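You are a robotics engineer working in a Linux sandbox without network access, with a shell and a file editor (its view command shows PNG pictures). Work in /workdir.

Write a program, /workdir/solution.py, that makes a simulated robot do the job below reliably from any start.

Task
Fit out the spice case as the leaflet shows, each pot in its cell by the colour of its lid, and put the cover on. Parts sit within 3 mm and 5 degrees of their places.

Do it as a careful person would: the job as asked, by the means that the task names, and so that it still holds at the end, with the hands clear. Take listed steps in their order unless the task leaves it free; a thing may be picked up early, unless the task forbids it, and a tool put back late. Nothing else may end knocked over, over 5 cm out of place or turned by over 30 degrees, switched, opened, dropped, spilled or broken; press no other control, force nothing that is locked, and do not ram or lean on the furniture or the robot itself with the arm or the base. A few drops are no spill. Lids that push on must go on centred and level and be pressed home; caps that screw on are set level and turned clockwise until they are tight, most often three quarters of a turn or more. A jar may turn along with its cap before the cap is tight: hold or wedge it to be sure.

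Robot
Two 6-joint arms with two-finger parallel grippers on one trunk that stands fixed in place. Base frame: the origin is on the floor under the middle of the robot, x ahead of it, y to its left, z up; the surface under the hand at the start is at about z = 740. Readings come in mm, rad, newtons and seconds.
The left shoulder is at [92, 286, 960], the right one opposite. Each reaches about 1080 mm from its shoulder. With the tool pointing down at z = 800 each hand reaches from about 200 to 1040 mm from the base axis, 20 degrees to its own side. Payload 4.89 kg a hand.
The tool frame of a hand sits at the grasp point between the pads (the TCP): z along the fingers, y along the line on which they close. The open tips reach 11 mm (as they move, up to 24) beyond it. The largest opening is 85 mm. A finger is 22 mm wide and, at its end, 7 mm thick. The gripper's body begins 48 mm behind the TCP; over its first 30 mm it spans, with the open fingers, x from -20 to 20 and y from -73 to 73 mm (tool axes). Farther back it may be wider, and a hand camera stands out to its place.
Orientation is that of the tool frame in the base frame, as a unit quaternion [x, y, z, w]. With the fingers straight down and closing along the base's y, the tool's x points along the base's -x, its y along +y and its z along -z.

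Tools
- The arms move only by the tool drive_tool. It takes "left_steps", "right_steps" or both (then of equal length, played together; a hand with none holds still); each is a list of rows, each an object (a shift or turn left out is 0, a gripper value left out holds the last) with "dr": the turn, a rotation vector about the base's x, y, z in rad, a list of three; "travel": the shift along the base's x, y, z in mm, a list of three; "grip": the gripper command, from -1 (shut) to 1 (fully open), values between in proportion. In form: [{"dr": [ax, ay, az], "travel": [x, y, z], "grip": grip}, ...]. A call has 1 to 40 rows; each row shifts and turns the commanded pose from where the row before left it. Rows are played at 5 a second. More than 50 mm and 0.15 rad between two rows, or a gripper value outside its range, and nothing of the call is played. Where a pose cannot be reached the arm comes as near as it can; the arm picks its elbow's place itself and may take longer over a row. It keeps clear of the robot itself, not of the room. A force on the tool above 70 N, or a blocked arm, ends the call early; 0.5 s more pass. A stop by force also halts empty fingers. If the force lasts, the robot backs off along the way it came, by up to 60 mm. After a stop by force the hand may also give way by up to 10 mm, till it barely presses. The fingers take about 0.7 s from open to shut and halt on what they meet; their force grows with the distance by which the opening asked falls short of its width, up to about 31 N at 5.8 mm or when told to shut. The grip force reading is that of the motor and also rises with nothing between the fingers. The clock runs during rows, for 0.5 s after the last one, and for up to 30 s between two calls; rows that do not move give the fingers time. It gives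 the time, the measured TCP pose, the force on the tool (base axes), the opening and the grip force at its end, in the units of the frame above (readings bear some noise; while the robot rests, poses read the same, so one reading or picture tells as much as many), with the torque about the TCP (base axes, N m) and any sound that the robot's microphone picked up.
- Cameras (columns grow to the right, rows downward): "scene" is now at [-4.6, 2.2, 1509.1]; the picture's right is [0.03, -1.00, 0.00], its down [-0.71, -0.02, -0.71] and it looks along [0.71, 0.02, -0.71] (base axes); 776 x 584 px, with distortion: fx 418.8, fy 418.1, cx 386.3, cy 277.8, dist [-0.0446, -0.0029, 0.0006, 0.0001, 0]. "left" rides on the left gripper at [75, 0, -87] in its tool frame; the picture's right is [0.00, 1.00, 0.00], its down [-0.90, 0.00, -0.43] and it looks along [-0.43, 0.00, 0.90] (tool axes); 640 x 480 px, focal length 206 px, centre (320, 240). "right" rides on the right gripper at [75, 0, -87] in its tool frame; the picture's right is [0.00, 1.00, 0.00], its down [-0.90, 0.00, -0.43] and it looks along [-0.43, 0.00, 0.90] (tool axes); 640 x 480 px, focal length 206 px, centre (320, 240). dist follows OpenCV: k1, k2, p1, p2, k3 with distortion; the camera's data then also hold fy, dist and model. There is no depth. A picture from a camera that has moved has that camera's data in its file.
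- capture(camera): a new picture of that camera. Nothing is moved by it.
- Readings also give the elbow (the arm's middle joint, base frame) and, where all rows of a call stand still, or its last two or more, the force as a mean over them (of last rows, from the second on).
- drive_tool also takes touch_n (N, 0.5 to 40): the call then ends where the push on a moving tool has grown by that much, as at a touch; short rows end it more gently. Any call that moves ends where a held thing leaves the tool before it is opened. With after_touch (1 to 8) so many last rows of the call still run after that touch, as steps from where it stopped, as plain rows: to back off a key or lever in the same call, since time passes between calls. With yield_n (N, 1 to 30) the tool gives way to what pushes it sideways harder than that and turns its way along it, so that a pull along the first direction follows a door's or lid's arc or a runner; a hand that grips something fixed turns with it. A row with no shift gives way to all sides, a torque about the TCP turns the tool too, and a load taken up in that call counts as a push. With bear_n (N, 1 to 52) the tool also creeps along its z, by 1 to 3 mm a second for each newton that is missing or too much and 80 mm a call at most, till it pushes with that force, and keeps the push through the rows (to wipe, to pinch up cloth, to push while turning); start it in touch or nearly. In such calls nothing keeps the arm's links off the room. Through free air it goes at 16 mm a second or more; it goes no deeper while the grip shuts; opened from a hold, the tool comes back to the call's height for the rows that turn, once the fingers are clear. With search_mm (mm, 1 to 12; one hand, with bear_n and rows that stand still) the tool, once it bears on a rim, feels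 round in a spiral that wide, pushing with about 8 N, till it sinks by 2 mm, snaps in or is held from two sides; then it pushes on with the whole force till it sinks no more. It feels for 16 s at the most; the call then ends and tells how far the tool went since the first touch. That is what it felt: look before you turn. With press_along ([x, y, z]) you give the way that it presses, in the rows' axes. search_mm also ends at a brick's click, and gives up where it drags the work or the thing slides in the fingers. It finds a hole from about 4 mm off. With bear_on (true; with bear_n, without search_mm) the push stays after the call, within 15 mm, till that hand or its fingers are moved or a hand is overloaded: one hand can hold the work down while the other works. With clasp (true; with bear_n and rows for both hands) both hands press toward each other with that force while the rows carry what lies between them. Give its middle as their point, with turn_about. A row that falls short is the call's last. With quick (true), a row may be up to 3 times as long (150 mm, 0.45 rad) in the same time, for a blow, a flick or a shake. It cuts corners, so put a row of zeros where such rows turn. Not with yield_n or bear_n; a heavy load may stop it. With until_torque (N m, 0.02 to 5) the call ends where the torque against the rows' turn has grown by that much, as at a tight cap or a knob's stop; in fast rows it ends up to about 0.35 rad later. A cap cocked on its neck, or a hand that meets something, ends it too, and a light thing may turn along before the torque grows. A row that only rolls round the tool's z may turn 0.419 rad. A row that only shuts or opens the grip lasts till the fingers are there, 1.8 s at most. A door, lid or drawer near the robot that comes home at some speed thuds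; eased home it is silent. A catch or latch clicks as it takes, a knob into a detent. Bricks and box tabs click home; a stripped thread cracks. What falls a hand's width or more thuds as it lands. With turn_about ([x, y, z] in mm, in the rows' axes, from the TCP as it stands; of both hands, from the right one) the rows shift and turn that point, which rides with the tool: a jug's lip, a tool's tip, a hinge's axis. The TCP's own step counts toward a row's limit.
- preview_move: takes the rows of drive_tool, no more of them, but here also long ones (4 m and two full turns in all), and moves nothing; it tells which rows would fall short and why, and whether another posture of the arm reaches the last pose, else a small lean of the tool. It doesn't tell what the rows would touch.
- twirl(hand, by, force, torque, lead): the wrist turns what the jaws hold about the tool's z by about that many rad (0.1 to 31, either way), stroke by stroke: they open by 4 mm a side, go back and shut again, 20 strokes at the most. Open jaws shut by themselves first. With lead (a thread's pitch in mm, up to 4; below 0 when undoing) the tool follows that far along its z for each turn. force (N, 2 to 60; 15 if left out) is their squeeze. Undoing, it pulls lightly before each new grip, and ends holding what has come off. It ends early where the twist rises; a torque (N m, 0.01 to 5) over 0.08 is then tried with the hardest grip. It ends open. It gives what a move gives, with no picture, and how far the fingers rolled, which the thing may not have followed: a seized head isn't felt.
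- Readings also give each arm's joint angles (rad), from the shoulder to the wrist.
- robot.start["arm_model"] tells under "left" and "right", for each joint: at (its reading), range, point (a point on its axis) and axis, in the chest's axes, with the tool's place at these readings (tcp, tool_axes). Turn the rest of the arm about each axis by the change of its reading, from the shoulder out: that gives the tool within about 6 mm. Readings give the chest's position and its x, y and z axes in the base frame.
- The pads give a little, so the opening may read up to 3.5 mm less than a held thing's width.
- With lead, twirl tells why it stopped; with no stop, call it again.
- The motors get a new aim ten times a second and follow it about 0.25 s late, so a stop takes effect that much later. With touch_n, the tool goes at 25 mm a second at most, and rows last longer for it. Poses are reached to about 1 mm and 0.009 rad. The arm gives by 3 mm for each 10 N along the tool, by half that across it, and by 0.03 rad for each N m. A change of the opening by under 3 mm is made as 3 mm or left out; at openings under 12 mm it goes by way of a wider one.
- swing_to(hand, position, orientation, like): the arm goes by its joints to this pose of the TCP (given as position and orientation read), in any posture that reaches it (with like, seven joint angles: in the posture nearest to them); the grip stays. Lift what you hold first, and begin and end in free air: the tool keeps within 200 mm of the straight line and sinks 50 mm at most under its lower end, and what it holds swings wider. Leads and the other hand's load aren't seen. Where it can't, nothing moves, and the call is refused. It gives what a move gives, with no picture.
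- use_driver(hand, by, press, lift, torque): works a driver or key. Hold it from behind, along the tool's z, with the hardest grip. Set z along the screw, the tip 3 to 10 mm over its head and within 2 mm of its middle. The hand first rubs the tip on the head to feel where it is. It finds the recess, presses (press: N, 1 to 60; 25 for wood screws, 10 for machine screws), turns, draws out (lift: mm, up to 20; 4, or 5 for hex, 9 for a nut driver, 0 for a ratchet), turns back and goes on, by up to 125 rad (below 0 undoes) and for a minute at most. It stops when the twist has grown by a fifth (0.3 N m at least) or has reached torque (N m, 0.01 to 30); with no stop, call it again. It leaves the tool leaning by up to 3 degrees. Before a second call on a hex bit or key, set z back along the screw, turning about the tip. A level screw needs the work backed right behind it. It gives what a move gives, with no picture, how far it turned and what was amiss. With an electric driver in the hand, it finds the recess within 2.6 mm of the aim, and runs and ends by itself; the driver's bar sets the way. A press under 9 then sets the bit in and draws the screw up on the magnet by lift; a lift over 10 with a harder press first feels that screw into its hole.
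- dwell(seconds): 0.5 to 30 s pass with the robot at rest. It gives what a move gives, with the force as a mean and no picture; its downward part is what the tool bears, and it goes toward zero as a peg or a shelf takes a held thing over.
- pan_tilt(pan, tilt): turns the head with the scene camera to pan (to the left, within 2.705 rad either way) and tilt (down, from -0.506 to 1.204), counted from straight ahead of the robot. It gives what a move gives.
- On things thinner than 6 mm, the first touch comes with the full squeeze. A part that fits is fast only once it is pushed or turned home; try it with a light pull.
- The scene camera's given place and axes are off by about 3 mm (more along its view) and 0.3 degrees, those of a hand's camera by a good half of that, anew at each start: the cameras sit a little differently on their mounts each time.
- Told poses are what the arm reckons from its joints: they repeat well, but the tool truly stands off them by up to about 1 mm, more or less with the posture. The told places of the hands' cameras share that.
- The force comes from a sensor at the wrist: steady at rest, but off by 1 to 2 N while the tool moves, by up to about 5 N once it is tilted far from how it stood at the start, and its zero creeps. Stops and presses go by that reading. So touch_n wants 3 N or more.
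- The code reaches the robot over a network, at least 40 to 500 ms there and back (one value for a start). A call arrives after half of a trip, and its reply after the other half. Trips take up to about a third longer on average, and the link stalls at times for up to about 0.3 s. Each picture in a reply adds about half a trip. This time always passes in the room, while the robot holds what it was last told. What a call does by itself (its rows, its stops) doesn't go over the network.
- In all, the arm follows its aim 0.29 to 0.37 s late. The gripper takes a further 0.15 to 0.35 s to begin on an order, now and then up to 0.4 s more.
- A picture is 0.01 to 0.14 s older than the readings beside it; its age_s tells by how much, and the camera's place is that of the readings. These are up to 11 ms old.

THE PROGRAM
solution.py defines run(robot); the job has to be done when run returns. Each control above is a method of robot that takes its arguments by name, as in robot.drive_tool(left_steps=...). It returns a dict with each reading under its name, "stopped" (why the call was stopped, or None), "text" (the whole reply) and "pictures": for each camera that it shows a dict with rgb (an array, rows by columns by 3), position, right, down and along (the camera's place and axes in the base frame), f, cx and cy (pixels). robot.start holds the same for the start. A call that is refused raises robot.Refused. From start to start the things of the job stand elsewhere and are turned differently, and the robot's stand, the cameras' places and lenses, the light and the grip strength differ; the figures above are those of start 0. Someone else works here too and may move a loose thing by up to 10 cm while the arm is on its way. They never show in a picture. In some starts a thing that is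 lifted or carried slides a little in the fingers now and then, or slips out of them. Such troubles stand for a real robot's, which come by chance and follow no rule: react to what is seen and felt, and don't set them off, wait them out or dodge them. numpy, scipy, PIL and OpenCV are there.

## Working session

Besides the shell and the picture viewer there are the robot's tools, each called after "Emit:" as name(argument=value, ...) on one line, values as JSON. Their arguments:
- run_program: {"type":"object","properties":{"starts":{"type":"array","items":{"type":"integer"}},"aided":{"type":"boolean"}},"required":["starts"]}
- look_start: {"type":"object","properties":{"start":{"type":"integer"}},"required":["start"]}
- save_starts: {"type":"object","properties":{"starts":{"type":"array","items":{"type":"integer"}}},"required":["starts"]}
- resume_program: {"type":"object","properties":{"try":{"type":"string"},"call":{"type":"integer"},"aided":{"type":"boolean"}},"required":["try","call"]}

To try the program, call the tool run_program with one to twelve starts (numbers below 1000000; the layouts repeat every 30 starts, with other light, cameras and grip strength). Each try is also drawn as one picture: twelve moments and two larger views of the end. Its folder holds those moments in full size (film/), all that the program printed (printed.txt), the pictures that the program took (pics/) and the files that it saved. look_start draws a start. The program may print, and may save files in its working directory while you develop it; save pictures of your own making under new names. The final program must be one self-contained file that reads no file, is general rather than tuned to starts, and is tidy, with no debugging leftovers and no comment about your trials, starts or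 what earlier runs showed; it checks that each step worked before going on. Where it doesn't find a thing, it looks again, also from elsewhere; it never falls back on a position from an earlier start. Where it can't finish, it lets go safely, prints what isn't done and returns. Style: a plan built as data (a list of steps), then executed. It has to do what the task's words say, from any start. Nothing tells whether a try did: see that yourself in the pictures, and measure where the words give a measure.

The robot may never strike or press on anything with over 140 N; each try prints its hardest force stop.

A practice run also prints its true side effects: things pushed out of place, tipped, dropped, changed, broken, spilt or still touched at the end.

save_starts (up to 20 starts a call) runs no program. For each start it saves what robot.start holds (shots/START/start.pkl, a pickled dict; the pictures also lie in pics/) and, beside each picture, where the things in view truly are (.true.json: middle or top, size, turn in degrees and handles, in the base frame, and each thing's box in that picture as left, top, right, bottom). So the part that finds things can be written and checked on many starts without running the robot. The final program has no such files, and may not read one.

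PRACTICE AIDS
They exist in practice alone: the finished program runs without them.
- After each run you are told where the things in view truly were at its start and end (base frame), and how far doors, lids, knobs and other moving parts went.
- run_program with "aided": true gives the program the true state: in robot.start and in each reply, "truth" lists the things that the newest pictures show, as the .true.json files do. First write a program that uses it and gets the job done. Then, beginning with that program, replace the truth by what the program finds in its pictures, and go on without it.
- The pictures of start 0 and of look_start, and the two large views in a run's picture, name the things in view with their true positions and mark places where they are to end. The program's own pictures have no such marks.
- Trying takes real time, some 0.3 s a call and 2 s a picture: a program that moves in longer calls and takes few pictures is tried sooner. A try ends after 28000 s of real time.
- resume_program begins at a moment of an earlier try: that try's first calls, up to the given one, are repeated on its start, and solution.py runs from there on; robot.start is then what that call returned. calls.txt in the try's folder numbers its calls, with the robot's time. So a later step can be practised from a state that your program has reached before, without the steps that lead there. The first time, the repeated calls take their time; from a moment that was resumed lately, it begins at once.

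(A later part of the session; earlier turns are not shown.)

View /tmp/m.png

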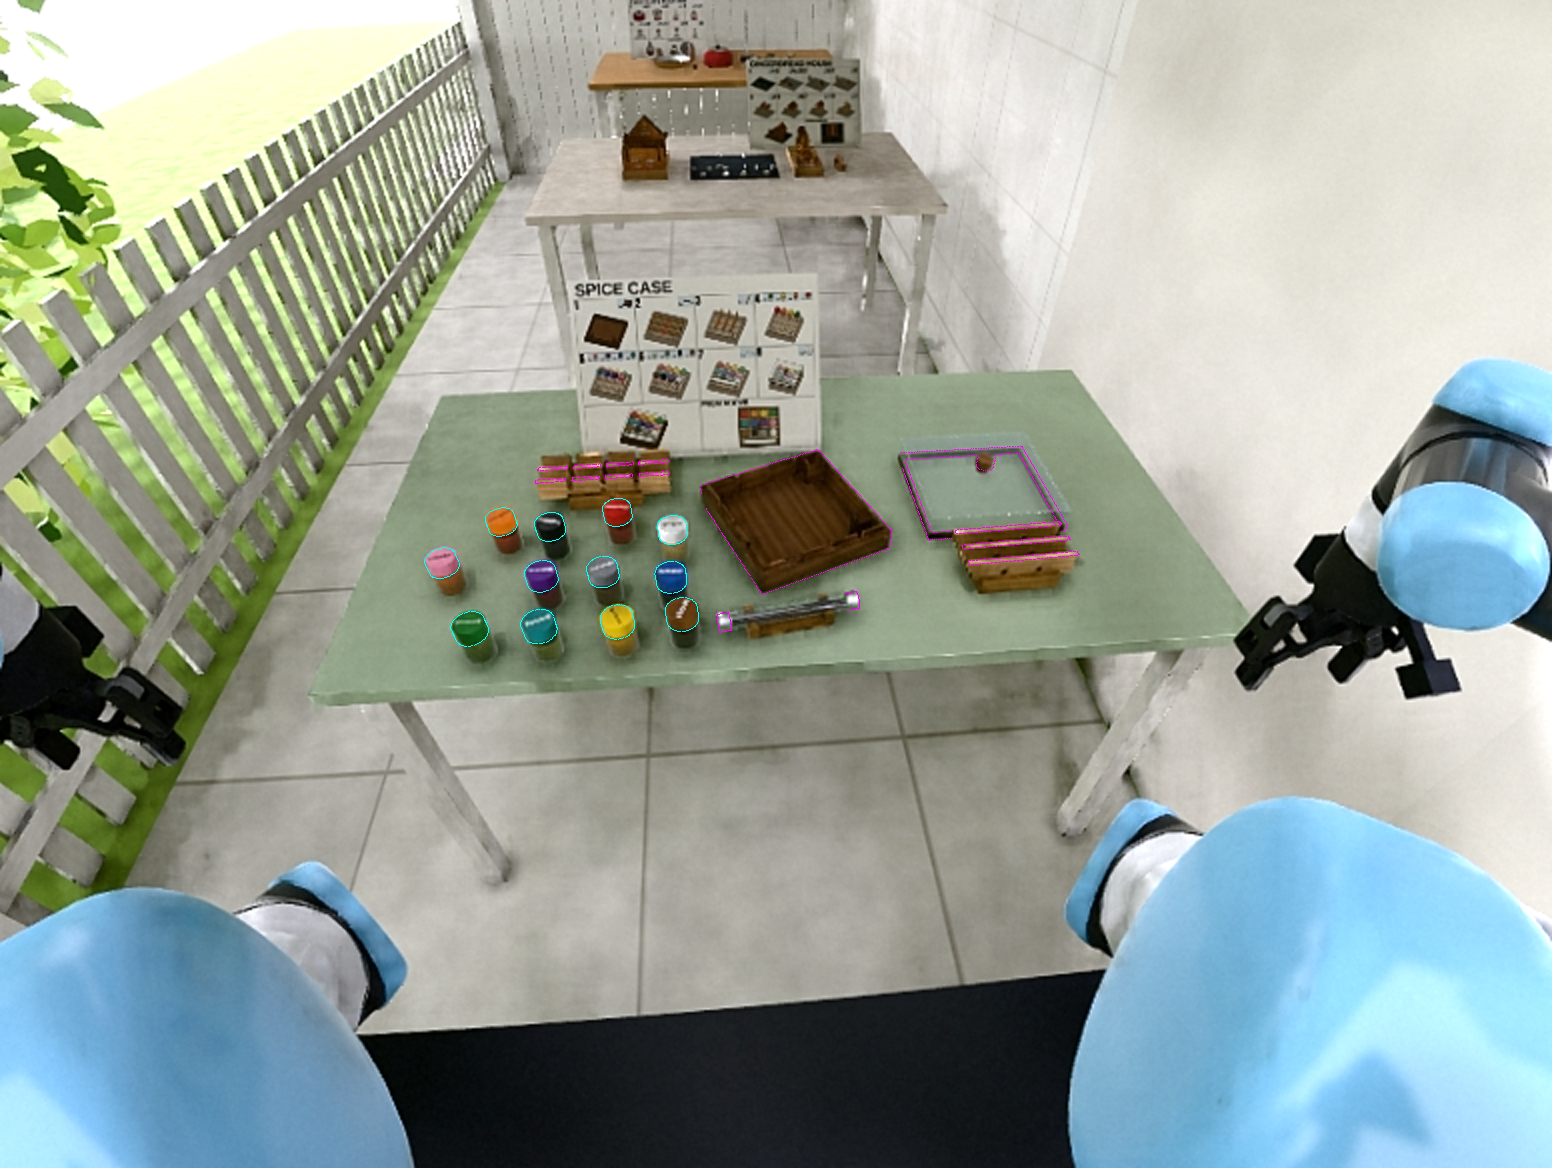

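```bash
cd /workdir && wc -l src/*.py && cat src/1_parts.py src/2_vision.py
```

```text
  328 src/1_parts.py
  287 src/2_vision.py
  166 src/3_arm.py
  533 src/4_job.py
 1314 total
"""Fit out the spice case: dividers, pots by lid colour, vanilla tube, cover.

Every part has a small solid model.  Parts are found by matching that model in the pictures,
and are measured again in the hand, together with the case, before they are felt into place.
Lengths are in mm, angles in degrees, poses are 4 x 4 matrices in the base frame.
"""
from dataclasses import dataclass
from itertools import product

import cv2
import numpy as np
from numpy.linalg import inv, norm
from scipy.spatial.transform import Rotation


# ---------------------------------------------------------------- geometry

def pose(x=0.0, y=0.0, z=0.0, yaw=0.0, pitch=0.0, roll=0.0):
    matrix = np.eye(4)
    matrix[:3, :3] = Rotation.from_euler("ZYX", [yaw, pitch, roll], degrees=True).as_matrix()
    matrix[:3, 3] = x, y, z
    return matrix


def apply(matrix, points):
    return np.asarray(points, float) @ matrix[:3, :3].T + matrix[:3, 3]


def shifted(matrix, x=0.0, y=0.0, z=0.0):
    moved = matrix.copy()
    moved[:3, 3] += x, y, z
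    return moved


def nudge(step, pivot=(0, 0, 0)):
    """The motion given by three shifts and a rotation vector (rad) about a pivot."""
    matrix = np.eye(4)
    matrix[:3, :3] = Rotation.from_rotvec(step[3:6]).as_matrix()
    matrix[:3, 3] = step[:3] + np.asarray(pivot) - matrix[:3, :3] @ pivot
    return matrix


def wrap(angle, period=360.0):
    return (angle + period / 2) % period - period / 2


def yaw_of(matrix):
    return np.degrees(np.arctan2(matrix[1, 0], matrix[0, 0]))


def slant_of(matrix):
    return np.degrees(np.arccos(np.clip(matrix[2, 2], -1, 1)))


def turn_between(start, end):
    return Rotation.from_matrix(end[:3, :3] @ start[:3, :3].T).as_rotvec()


def apart(one, other):
    """The level distance between two poses."""
    return norm(one[:2, 3] - other[:2, 3])


def unit(vectors):
    return vectors / np.maximum(norm(vectors, axis=-1, keepdims=True), 1e-9)


def ramp(value, low, high):
    return np.clip((value - low) / (high - low), 0, 1)


class Solid:
    """A box or, with an axis, the cylinder inscribed in that box."""

    def __init__(self, x, y, z, axis=None):
        low, high = np.sort(np.array([x, y, z], float)).T
        self.middle, self.half, self.axis = (low + high) / 2, (high - low) / 2, axis
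        self.across = [i for i in range(3) if i != axis]

    def entry(self, eye, rays, grow=0.0):
        """The multiple of each ray at which it enters the solid; infinite where it misses."""
        start, half = eye - self.middle, self.half + grow
        rays = np.where(np.abs(rays) < 1e-9, 1e-9, rays)
        first, second = (-half - start) / rays, (half - start) / rays
        near, far = np.minimum(first, second).max(1), np.maximum(first, second).min(1)
        if self.axis is not None:
            origin, flat, radius = start[self.across], rays[:, self.across], half[self.across[0]]
            a, b = (flat ** 2).sum(1), flat @ origin
            root = np.sqrt(np.maximum(b * b - a * (origin @ origin - radius ** 2), 0))
            near, far = np.maximum(near, (-b - root) / a), np.minimum(far, (-b + root) / a)
        return np.where((near < far) & (far > 0), near, np.inf)

    def distance(self, points):
        """How far points lie outside the solid; negative inside."""
        beyond = np.abs(points - self.middle) - self.half
        if self.axis is not None:
            radial = norm((points - self.middle)[..., self.across], axis=-1)
            beyond = np.stack([radial - self.half[self.across[0]], beyond[..., self.axis]], -1)
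        return norm(np.maximum(beyond, 0), axis=-1) + np.minimum(beyond.max(-1), 0)

    def edges(self, eye, spacing, top_only):
        """Rows of point, tangent and outward direction along the outline as seen from the eye."""
        axes, runs = np.eye(3), []

        def line(offset, along, outward, least=3, face=None):
            count = max(least, int(2 * self.half[along] / spacing))
            steps = np.linspace(-1, 1, count + 2)[1:-1, None] * self.half[along]
            points = self.middle + offset + steps * axes[along]
            if face is not None:              # seen at a grazing angle, varnish mirrors the table
                points = points[unit(eye - points) @ face > 0.25]
            runs.append(np.hstack(np.broadcast_arrays(points, axes[along], outward)))

        if self.axis is None:
            for (i, j), a, b in product(((0, 1), (0, 2), (1, 2)), (-1, 1), (-1, 1)):
                one, other = a * axes[i], b * axes[j]
                offset = (one + other) * self.half
                sight = eye - self.middle - offset
                if top_only and other[2] > 0 and sight[2] > 0:
                    line(offset, 3 - i - j, one, 12 if sight @ one < 0 else 3)
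                elif not top_only and (sight @ one > 0) != (sight @ other > 0):
                    line(offset, 3 - i - j, one + other, face=one if sight @ one > 0 else other)
            return np.vstack(runs + [np.empty((0, 9))])

        (u, v), radius = axes[self.across], self.half[self.across[0]]
        angles = np.arange(0, 2 * np.pi, spacing / radius)[:, None]
        radial = np.cos(angles) * u + np.sin(angles) * v
        for cap in (axes[self.axis], -axes[self.axis]):
            points = self.middle + cap * self.half + radius * radial
            rim = np.hstack([points, np.cross(cap, radial), radial + cap])
            runs.append(rim[((eye - points) @ cap > 0) != (((eye - points) * radial).sum(1) > 0)])
        sight = (eye - self.middle)[self.across]
        if norm(sight) > 1.5 * radius:
            for side in (-1, 1):
                angle = np.arctan2(sight[1], sight[0]) + side * np.arccos(radius / norm(sight))
                outward = np.cos(angle) * u + np.sin(angle) * v
                line(radius * outward, self.axis, outward)
        return np.vstack(runs)


def block(length, width, z, x=0.0, y=0.0):
    return Solid((x - length / 2, x + length / 2), (y - width / 2, y + width / 2), z)


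def disc(radius, z):
    return Solid((-radius, radius), (-radius, radius), z, axis=2)


def walls(length, width, thickness, z):
    return [wall for side in (-0.5, 0.5) for wall in (
        block(length, thickness, z, y=side * (width - thickness)),
        block(thickness, width, z, x=side * (length - thickness)))]


def between_slots(half, slots, width=9.0):
    """The stretches of a board of this half length that its slots leave standing."""
    ends = [-half] + [at + side * width for at in sorted(slots) for side in (-0.5, 0.5)] + [half]
    return list(zip(ends[::2], ends[1::2]))


# ---------------------------------------------------------------- colours
# All of these take pictures whose channels are divided by those of the table top.

def redness(rgb):
    return (rgb[..., 0] - rgb[..., 1]) / (rgb[..., 0] + 0.15)


def dark_wood(rgb):
    return ramp(redness(rgb), 0.08, 0.18) * ramp(rgb[..., 0], 1.1, 0.85)


def light_wood(rgb):
    yellowish = ramp(rgb[..., 2] - rgb[..., 1], 0.12, 0.04)
    return ramp(redness(rgb), 0.07, 0.15) * ramp(rgb[..., 0], 0.7, 1.45) * yellowish


def bare_table(rgb, tolerance=0.14):
    tint = np.abs(rgb[..., ::2] / (rgb[..., 1:2] + 1e-3) - 1).max(-1)
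    return ramp(tint, tolerance, tolerance / 2) * ramp(rgb[..., 1], 0.4, 0.55)


def silver(rgb):
    neutral = np.minimum(rgb[..., 0], rgb[..., 2]) / (rgb[..., 1] + 1e-3) - 1
    return ramp(neutral, 0.02, 0.08) * ramp(rgb[..., 1], 0.55, 0.9)


def vanilla(rgb):
    return ramp(rgb[..., 1], 0.9, 0.55) * ramp(rgb[..., 2] - rgb[..., 1], -0.06, 0.02)


def dark_tone(rgb):
    return rgb[..., 0] - 2 * rgb[..., 1]


def light_tone(rgb):
    return 2 * rgb[..., 0] - 1.2 * rgb[..., 1] - 0.4 * rgb[..., 2]


def silver_tone(rgb):
    return 2 * rgb[..., 2] + 0.3 * rgb[..., 0] - 2.15 * rgb[..., 1]


def behind_glass(rgb):
    return ramp(dark_tone(rgb), -1.2, -0.6)


LID_COLOURS = {
    "red": (1.13, 0.30, 0.25), "orange": (1.45, 0.75, 0.36), "yellow": (1.47, 1.15, 0.32),
    "green": (0.45, 0.79, 0.50), "teal": (0.37, 0.81, 0.97), "blue": (0.28, 0.52, 1.13),
    "purple": (0.66, 0.40, 0.98), "pink": (1.45, 0.86, 1.18), "brown": (0.74, 0.46, 0.33),
    "black": (0.27, 0.25, 0.30), "grey": (0.83, 0.77, 0.93), "white": (1.45, 1.30, 1.50),
}


def lid_mismatch(rgb, colour, shade=0.1):
    """How unlike a lid's colour a pixel is, in standard deviations; shade and glare count little."""
    mean = np.array(LID_COLOURS[colour])
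    spread = ((0.04 + 0.1 * mean.std()) ** 2 * np.eye(3) + shade ** 2 * np.outer(mean, mean)
              + 0.08 ** 2)
    whiten = np.linalg.cholesky(inv(spread))
    return norm((rgb - mean.astype(np.float32)) @ whiten.astype(np.float32), axis=-1)


# ---------------------------------------------------------------- the parts
# A part's frame lies in the middle of its foot, with x along its length and z up.

TABLE = 740.0
FLOOR, RIM, LINER = 8.0, 36.0, 44.0           # heights of the case's floor, outer wall and liner
LONG_SLOTS, SHORT_SLOTS = (47.5, -5.5, -58.5), (-53.0, 0.0, 53.0)
CELL_ROWS, CELL_COLUMNS = (74.0, 21.0, -32.0), (-79.5, -26.5, 26.5, 79.5)
TUBE_ROW, CRADLE = -79.5, 38.0
RACK, REST = 18.0, 12.0                       # how high racks and rest hold dividers and tube


@dataclass(eq=False)
class Patch:
    """An area that stands out from its surroundings, seen in a level plane at some height."""
    likeness: object
    solids: list
    height: float


@dataclass(eq=False)
class Shape:
    kind: str
    solids: list                # what is opaque and in the way
    outline: list               # the solids whose edges are measured
    tone: object                # falls on crossing those edges outward
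    patches: list               # what it is first found by
    period: float               # the turn after which it looks the same; 0 if it is round
    top_only: bool = False
    spacing: float = 3.0
    levels: tuple = (0,)        # the heights over the table at which it may wait


def case_shape():
    outer = walls(228, 217, 8, (0, RIM))
    liner = [block(212, 4, (0, LINER), y=-98.5)]
    liner += [Solid(x, (96.5, 100.5), (0, LINER)) for x in between_slots(106, SHORT_SLOTS)]
    liner += [Solid((102 * side, 106 * side), y, (0, LINER))
              for side in (-1, 1) for y in between_slots(100.5, LONG_SLOTS)]
    solids = outer + liner + [block(228, 217, (0, FLOOR))]
    patches = [Patch(dark_wood, solids, RIM), Patch(dark_wood, outer + liner, RIM)]
    return Shape("case", solids, outer + liner, dark_tone, patches, 180)


def long_divider_shape():
    teeth = [Solid(x, (-4, 4), (0, 36)) for x in between_slots(105.4, SHORT_SLOTS, 10.6)]
    return Shape("long divider", teeth + [block(211, 8, (0, 18))], teeth, light_tone,
                 [Patch(light_wood, teeth, 36)], 180, top_only=True, spacing=2, levels=(RACK, 0))


def short_divider_shape():
    board = [block(162.5, 8, (0, 36))]
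    solids = [block(162.5, 8, (18, 36)), Solid((-72.75, 81.25), (-4, 4), (0, 36))]
    return Shape("short divider", solids, board, light_tone, [Patch(light_wood, board, 36)], 180,
                 top_only=True, spacing=2, levels=(RACK, 0))


def pot_shape(colour):
    lid = [disc(20.8, (46, 65.6))]
    top = Patch(lambda rgb: ramp(lid_mismatch(rgb, colour), 3.5, 1.5), lid, 65)
    return Shape("pot", lid + [disc(20.4, (0, 46))], lid,
                 lambda rgb: -0.08 * lid_mismatch(rgb, colour, 0.2), [top], 0, spacing=1.5)


def pot_foot_shape():
    foot = [disc(20.5, (1, 6))]
    return Shape("pot foot", foot + [disc(20.4, (1, 46))], foot, silver_tone, [], 0, spacing=1)


def tube_shape():
    def stretch(x, radius=12):
        return Solid(x, (-radius, radius), (12 - radius, 12 + radius), axis=0)

    caps = [stretch((-97, -82)), stretch((82, 97))]
    patches = [Patch(silver, caps, 12), Patch(vanilla, [stretch((-80, 80), 9)], 12)]
    return Shape("tube", [stretch((-97, 97))], caps, silver_tone, patches, 180, spacing=1.5,
                 levels=(REST, 0))


def cover_shape():
    frame, knob = walls(222, 211, 4, (0, 12)), [disc(13.6, (57, 73.5))]
    patches = [Patch(behind_glass, frame, 6), Patch(dark_wood, knob, 70)]
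    return Shape("cover", frame + knob + [disc(9, (48, 57))], frame + knob, dark_tone, patches, 180)


@dataclass(eq=False)
class Thing:
    name: str
    shape: Shape
    pose: np.ndarray = None     # None while its place is not known
    fitted: bool = False        # it sits in the case
    inspected: bool = False     # it is known how high it lies, and which way round

    def move_to(self, place, riders=()):
        for rider in riders:
            rider.pose = place @ inv(self.pose) @ rider.pose
        self.pose = place

    def entry(self, eye, rays, grow=0.0, solids=None):
        local, rays = apply(inv(self.pose), eye), rays @ self.pose[:3, :3]
        return np.min([solid.entry(local, rays, grow) for solid in solids or self.shape.solids], 0)

    def distance(self, points):
        local = apply(inv(self.pose), points)
        return np.min([solid.distance(local) for solid in self.shape.solids], 0)


# ---------------------------------------------------------------- seeing

# How far a pose may give in a fit: mm along, then rad about, the thing's own axes.
ON_TABLE = (30, 30, 0.5, 1e-4, 1e-4, 0.2)
MOUNT_PLAY = (1.5, 1.5, 2.5, 0.003, 0.003, 0.003)

# The right half of the gripper in its own camera's picture, at openings of 8 and 85 mm.
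GRIPPER_SHUT = np.array([(0, 368), (14, 368), (12, 305), (5, 290), (5, 248), (26, 248), (42, 290),
                         (84, 294), (300, 440), (300, 480), (0, 480)])
GRIPPER_OPEN = np.array([(0, 364), (76, 364), (84, 335), (66, 290), (68, 260), (96, 260),
                         (146, 316), (208, 322), (320, 440), (320, 480), (0, 480)])


class View:
    """A picture, evened out by the colour of the table, with the camera that took it."""

    def __init__(self, picture, table, mount, opening=None):
        self.told = np.eye(4)
        self.told[:3] = np.array([picture[k] for k in ("right", "down", "along", "position")]).T
        self.mount = mount
        self.focal = np.array([picture["f"], picture.get("fy", picture["f"])])
        self.centre = np.array([picture["cx"], picture["cy"]])
        self.distortion = picture.get("dist")
        rgb = np.asarray(picture["rgb"], np.float32)
        self.clear = np.ones(rgb.shape[:2], np.float32)
        if opening is not None:
            share = (opening - 8) / 77
            half = GRIPPER_SHUT + (GRIPPER_OPEN - GRIPPER_SHUT) * (share, share ** 3)
            for side in (-1, 1):
                cv2.fillPoly(self.clear, [np.int32(half * (side, 1) + (self.centre[0], 0))], 0)
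        self.rgb = rgb / self.table_colour(rgb, table)

    def table_colour(self, rgb, table):
        rows, columns = (5 * index for index in np.nonzero(self.clear[::5, ::5]))
        flat = (np.column_stack([columns, rows]) - self.centre) / self.focal
        rays = np.column_stack([flat, np.ones(len(flat))]) @ self.camera[:3, :3].T
        spots = self.eye + rays * (TABLE - self.eye[2]) / np.minimum(rays[:, 2:], -1e-3)
        pixels = rgb[rows, columns] + 1
        green = 1 - (pixels[:, 0] + pixels[:, 2]) / (2 * pixels[:, 1])
        bare = ((table.distance(spots) < 0) & (green > 0.06) & (green < 0.26)
                & (pixels[:, 1] > 70) & (pixels[:, 0] < 1.08 * pixels[:, 1]))
        return np.median(pixels[bare] if bare.sum() > 50 else pixels, 0)

    @property
    def camera(self):
        return self.told @ nudge(self.mount)

    @property
    def eye(self):
        return self.camera[:3, 3]

    def project(self, points):
        local = apply(inv(self.camera), points)
        flat = np.clip(local[..., :2] / np.maximum(local[..., 2:], 1e-3), -1.8, 1.8)
        if self.distortion is not None:
            k1, k2, p1, p2, k3 = self.distortion
            r2 = np.minimum((flat ** 2).sum(-1, keepdims=True), 2.0)
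            skew = 2 * (flat @ np.array([p2, p1]))[..., None]
            flat = flat * (1 + k1 * r2 + k2 * r2 ** 2 + k3 * r2 ** 3 + skew) + r2 * (p2, p1)
        return flat * self.focal + self.centre

    @staticmethod
    def sample(image, pixels):
        return cv2.remap(image, np.float32(pixels), None, cv2.INTER_LINEAR)

    def shows(self, points):
        return self.sample(self.clear, self.project(points)[None])[0] > 0.99

    def colours(self, points):
        return self.sample(self.rgb, self.project(points)[None])[0]

    def level(self, grid, z):
        """The picture thrown onto a level plane, and where that plane is in sight."""
        pixels = self.project(np.dstack([grid, np.full(grid.shape[:2], z)]))
        return self.sample(self.rgb, pixels), np.float32(self.sample(self.clear, pixels) > 0.99)


def square_grid(centre, half, step):
    line = np.arange(-int(half / step), int(half / step) + 1) * step
    return np.dstack(np.meshgrid(line + centre[0], line + centre[1]))


def stencils(patch, half, step):
    """Masks of a patch and of a band round it."""
    grid = square_grid((0, 0), half, step)
    gap = np.min([solid.distance(np.dstack([grid, np.full(grid.shape[:2], solid.middle[2])]))
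                  for solid in patch.solids], 0)
    return np.float32(ramp(gap, step / 2, -step / 2)), np.float32((gap > 1) & (gap < 8))


def search(views, shape, z, centre, radius, yaws=None, step=1.5, count=1):
    """The poses at height z near a centre where a shape's patches stand out best, with scores."""
    half = 10 + max(norm(np.abs(solid.middle[:2]) + solid.half[:2]) for solid in shape.solids)
    grid = square_grid(centre, radius + half, step)
    layers = []
    for patch in shape.patches:
        planes = [view.level(grid, z + patch.height) for view in views]
        layers.append((sum(np.float32(patch.likeness(rgb)) * seen for rgb, seen in planes),
                       sum(seen for _, seen in planes), stencils(patch, half, step)))
    margin, enough = int(half / step), 0.7 if len(views) == 1 else 2.0
    inner = grid[margin:-margin, margin:-margin]
    best, best_yaw = np.full(inner.shape[:2], -1.0), np.zeros(inner.shape[:2])
    for yaw in np.arange(0, shape.period or 1, 2.0) if yaws is None else yaws:
        turn, score = cv2.getRotationMatrix2D((margin, margin), -float(yaw), 1), 0
        for likeness, seen, masks in layers:
            for sign, mask in zip((1, -1), masks):
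                mask = cv2.warpAffine(mask, turn, mask.shape) / mask.sum()
                share = np.maximum(cv2.matchTemplate(seen, mask, cv2.TM_CCORR), enough)
                score = score + sign * cv2.matchTemplate(likeness, mask, cv2.TM_CCORR) / share
        best_yaw[score > best] = yaw
        best = np.maximum(best, score)
    best[norm(inner - np.asarray(centre)[:2], axis=-1) > radius] = -1
    found = []
    for _ in range(count):
        peak = np.unravel_index(best.argmax(), best.shape)
        place = pose(*inner[peak], z, best_yaw[peak])
        found.append((best[peak] / len(layers), place))
        local = np.abs((inner - inner[peak]) @ place[:2, :2])
        best[(local[..., 0] < 0.7 * half) & (local[..., 1] < 20)] = -1
    return found


def visible_edges(view, thing, others):
    """Points on a thing's outline that the camera can see, with their tangents and normals."""
    shape, eye, turn = thing.shape, view.eye, thing.pose[:3, :3].T
    local_eye = apply(inv(thing.pose), eye)
    rows = np.vstack([s.edges(local_eye, shape.spacing, shape.top_only) for s in shape.outline])
    points, tangents = apply(thing.pose, rows[:, :3]), rows[:, 3:6] @ turn
    if not len(points):
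        return points, points, points
    rays = points - eye
    normals = unit(np.cross(rays, tangents))
    normals *= np.sign((normals * (rows[:, 6:] @ turn)).sum(1))[:, None]
    beside = rays + normals * norm(rays, axis=1, keepdims=True) / view.focal[0]
    keep = view.shows(points) & view.shows(points + 4 * (beside - rays))
    keep &= thing.entry(eye, rays, -0.3) > 1
    if not shape.top_only:
        for ray in (0.8 * rays + 0.2 * beside, 2 * beside - rays):
            keep &= np.isinf(thing.entry(eye, ray, solids=shape.outline))
        if shape.kind == "case":
            keep &= np.isinf(thing.entry(eye, beside))
    for other in others:
        if other is not thing and other.pose is not None and keep.any():
            keep[keep] = other.entry(eye, rays[keep], 1.5) > 0.98
    return points[keep], tangents[keep], normals[keep]


def measure_edges(view, thing, others, reach):
    """For each outline point: the pixels that a mm of its motion makes across the edge, the
    pixels by which the pictured edge lies outside it, and how distinct that edge is."""
    points, tangents, normals = visible_edges(view, thing, others)
    if not len(points):
        return points, points, np.zeros(0), np.zeros(0)
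    pixels = view.project(points)
    along = unit(view.project(points + 0.1 * tangents) - pixels)
    across = along[:, ::-1] * (1, -1)
    gain = ((view.project(points + 0.1 * normals) - pixels) * across).sum(1) / 0.1
    across *= np.sign(gain)[:, None]
    steps = np.arange(-reach - 1.5, reach + 1.6, 0.5)
    lines = pixels[:, None] + steps[:, None] * across[:, None]
    rgb = np.mean([view.sample(view.rgb, lines + k * along[:, None]) for k in (-1, 0, 1)], 0)
    tone = thing.shape.tone(rgb)
    fall = (tone[:, :-4] + tone[:, 1:-3] - tone[:, 3:-1] - tone[:, 4:]) / 2
    before, here, after, steps = fall[:, :-2], fall[:, 1:-1], fall[:, 2:], steps[3:-3]
    peaks = np.where((here >= before) & (here > after), np.maximum(here, 0), 0)
    pick = np.arange(len(points)), (peaks * np.exp(-0.7 * (steps / reach) ** 2)).argmax(1)
    bend = np.minimum((before + after - 2 * here)[pick], -1e-6)
    offsets = steps[pick[1]] + 0.5 * np.clip((before - after)[pick] / (2 * bend), -0.5, 0.5)
    return points, normals * np.abs(gain)[:, None], offsets, ramp(peaks[pick], 0.03, 0.1)


def motion_rows(frame, pivot, points, gains):
    """How edges move in the picture with shifts along, and turns about, a frame's axes."""
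    levers = np.cross(points - apply(frame, pivot), gains)
    return np.hstack([gains @ frame[:3, :3], levers @ frame[:3, :3]])


def fit(views, thing, others=(), play=ON_TABLE, reaches=(5, 3, 2, 2), pivot=(0, 0, 0),
        riders=(), calibrate=False):
    """Move a thing, and what rides on it, till the outlines lie on the pictured edges; with
    calibrate, the views' mount moves too.  Returns the share of outline that is borne out."""
    start, mount = thing.pose, views[0].mount
    state = np.concatenate([np.zeros(6), mount, [0]])     # pose, mount, widening by blur
    spread = np.concatenate([play, MOUNT_PLAY, [0.15]])
    free = np.array([True] * 6 + [calibrate] * 6 + [True])
    support = 0.0
    for reach in reaches:
        rows, offsets, distinct = [], [], []
        for view, member in product(views, (thing, *riders)):
            points, gains, offset, weight = measure_edges(view, member, others, reach)
            rows.append(np.hstack([motion_rows(thing.pose, pivot, points, gains),
                                   -motion_rows(view.camera, (0, 0, 0), points, gains),
                                   np.ones((len(points), 1))]))
            offsets.append(offset)
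            distinct.append(weight)
        rows = (np.vstack(rows) * spread)[:, free]
        offsets, distinct = np.concatenate(offsets), np.concatenate(distinct)
        if len(offsets) < 20:
            return 0.0
        misses = offsets
        for scale in (reach, reach / 2, reach / 4, reach / 4):
            weighted = rows.T * (0.7 * distinct / (1 + (misses / scale) ** 2))
            step = np.linalg.solve(weighted @ rows + np.eye(free.sum()),
                                   weighted @ offsets - (state / spread)[free])
            misses = offsets - rows @ step
        state[free] += step * spread[free]
        thing.move_to(start @ nudge(state[:6], pivot), riders)
        mount[:] = state[6:12]
        support = np.mean(distinct * (np.abs(misses) < 1.0))
    return support


def table_top(centre, length, width, yaw):
    """The table top as a thing whose distance is negative on it."""
    shape = Shape("table", [block(length, width, (-1e4, 1e4))], [], None, [], 180)
    return Thing("table", shape, pose(centre[0], centre[1], TABLE, yaw))


def find_table(view, centre):
    grid = square_grid(centre, 900, 5)
    rgb, seen = view.level(grid, TABLE)
    bare = np.uint8(bare_table(cv2.blur(rgb, (3, 3)), 0.07) * seen > 0.5)
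    bare = cv2.morphologyEx(bare, cv2.MORPH_OPEN, np.ones((4, 4), np.uint8))
    labels = cv2.connectedComponents(bare)[1]
    middle = labels[(np.abs(grid - centre) < (120, 450)).all(-1)]
    spots = grid[np.isin(labels, middle[middle > 0])]
    if len(spots) < 2000:
        return None
    middle, (length, width), yaw = cv2.minAreaRect(np.float32(spots))
    return table_top(middle, length, width, yaw)


def slot_darkness(views, case_pose):
    """How much darker the liner is where this pose of the case has its slots."""
    slots = [((x, 96.5), (0, -1)) for x in SHORT_SLOTS]
    slots += [((102 * side, y), (-side, 0)) for y in LONG_SLOTS for side in (-1, 1)]
    votes = []
    for view, ((x, y), (nx, ny)), z in product(views, slots, (20, 26, 32)):
        sight = unit(apply(inv(case_pose), view.eye) - (x, y, z))
        points = apply(case_pose, [(x + k * ny, y + k * nx, z) for k in (-2, 0, 2, -9, -7, 7, 9)])
        if sight @ (nx, ny, 0) > 0.3 and sight[2] > 0.3 and view.shows(points).all():
            shade = np.log(view.colours(points)[:, 0] + 0.05)
            votes.append(min(shade[3:5].mean(), shade[5:].mean()) - shade[:3].mean())
    return np.mean(votes) if votes else 0.0


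def step_evidence(view, divider, others):
    """Positive if a short divider's stepped end is where its pose has it, negative if opposite."""
    turned = Thing(divider.name, divider.shape, divider.pose @ pose(yaw=180))
    corner = list(product(np.arange(-81, -72), (-4, 4), np.arange(1, 18)))
    wood = []
    for stepped, whole in ((divider, turned), (turned, divider)):
        points = apply(stepped.pose, corner)
        rays = points - view.eye
        telling = (view.shows(points) & np.isinf(stepped.entry(view.eye, rays, 1))
                   & np.isfinite(whole.entry(view.eye, rays, -1)))
        for other in others:
            if other is not divider and other.pose is not None:
                telling &= np.isinf(other.entry(view.eye, rays, 1, other.shape.outline))
        if telling.sum() < 8:
            return 0.0
        wood.append(np.mean(redness(view.colours(points[telling])) > 0.1))
    return wood[1] - wood[0]


def overlap(one, other):
    """Whether two things would have to share their room."""
    def spine(thing):
        return apply(thing.pose, [solid.middle + k * solid.half * (1, 0, 0)
                                  for solid in thing.shape.solids for k in (-0.7, 0, 0.7)])

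    return min(one.distance(spine(other)).min(), other.distance(spine(one)).min()) < 8


def sightings(views, shape, centre, radius, count, others, step=1.5, yaws=None, levels=None):
    """Things of a shape that the views bear out near a centre, each with its merit."""
    found = []
    for z in levels or [TABLE + level for level in shape.levels]:
        for score, place in search(views, shape, z, centre, radius, yaws, step, count):
            if score > 0.12:
                thing = Thing(shape.kind, shape, place)
                support = fit(views, thing, others, reaches=(3, 2, 2))
                if support > 0.4:
                    found.append((score * support, thing))
    return sorted(found, key=lambda pair: -pair[0])
```

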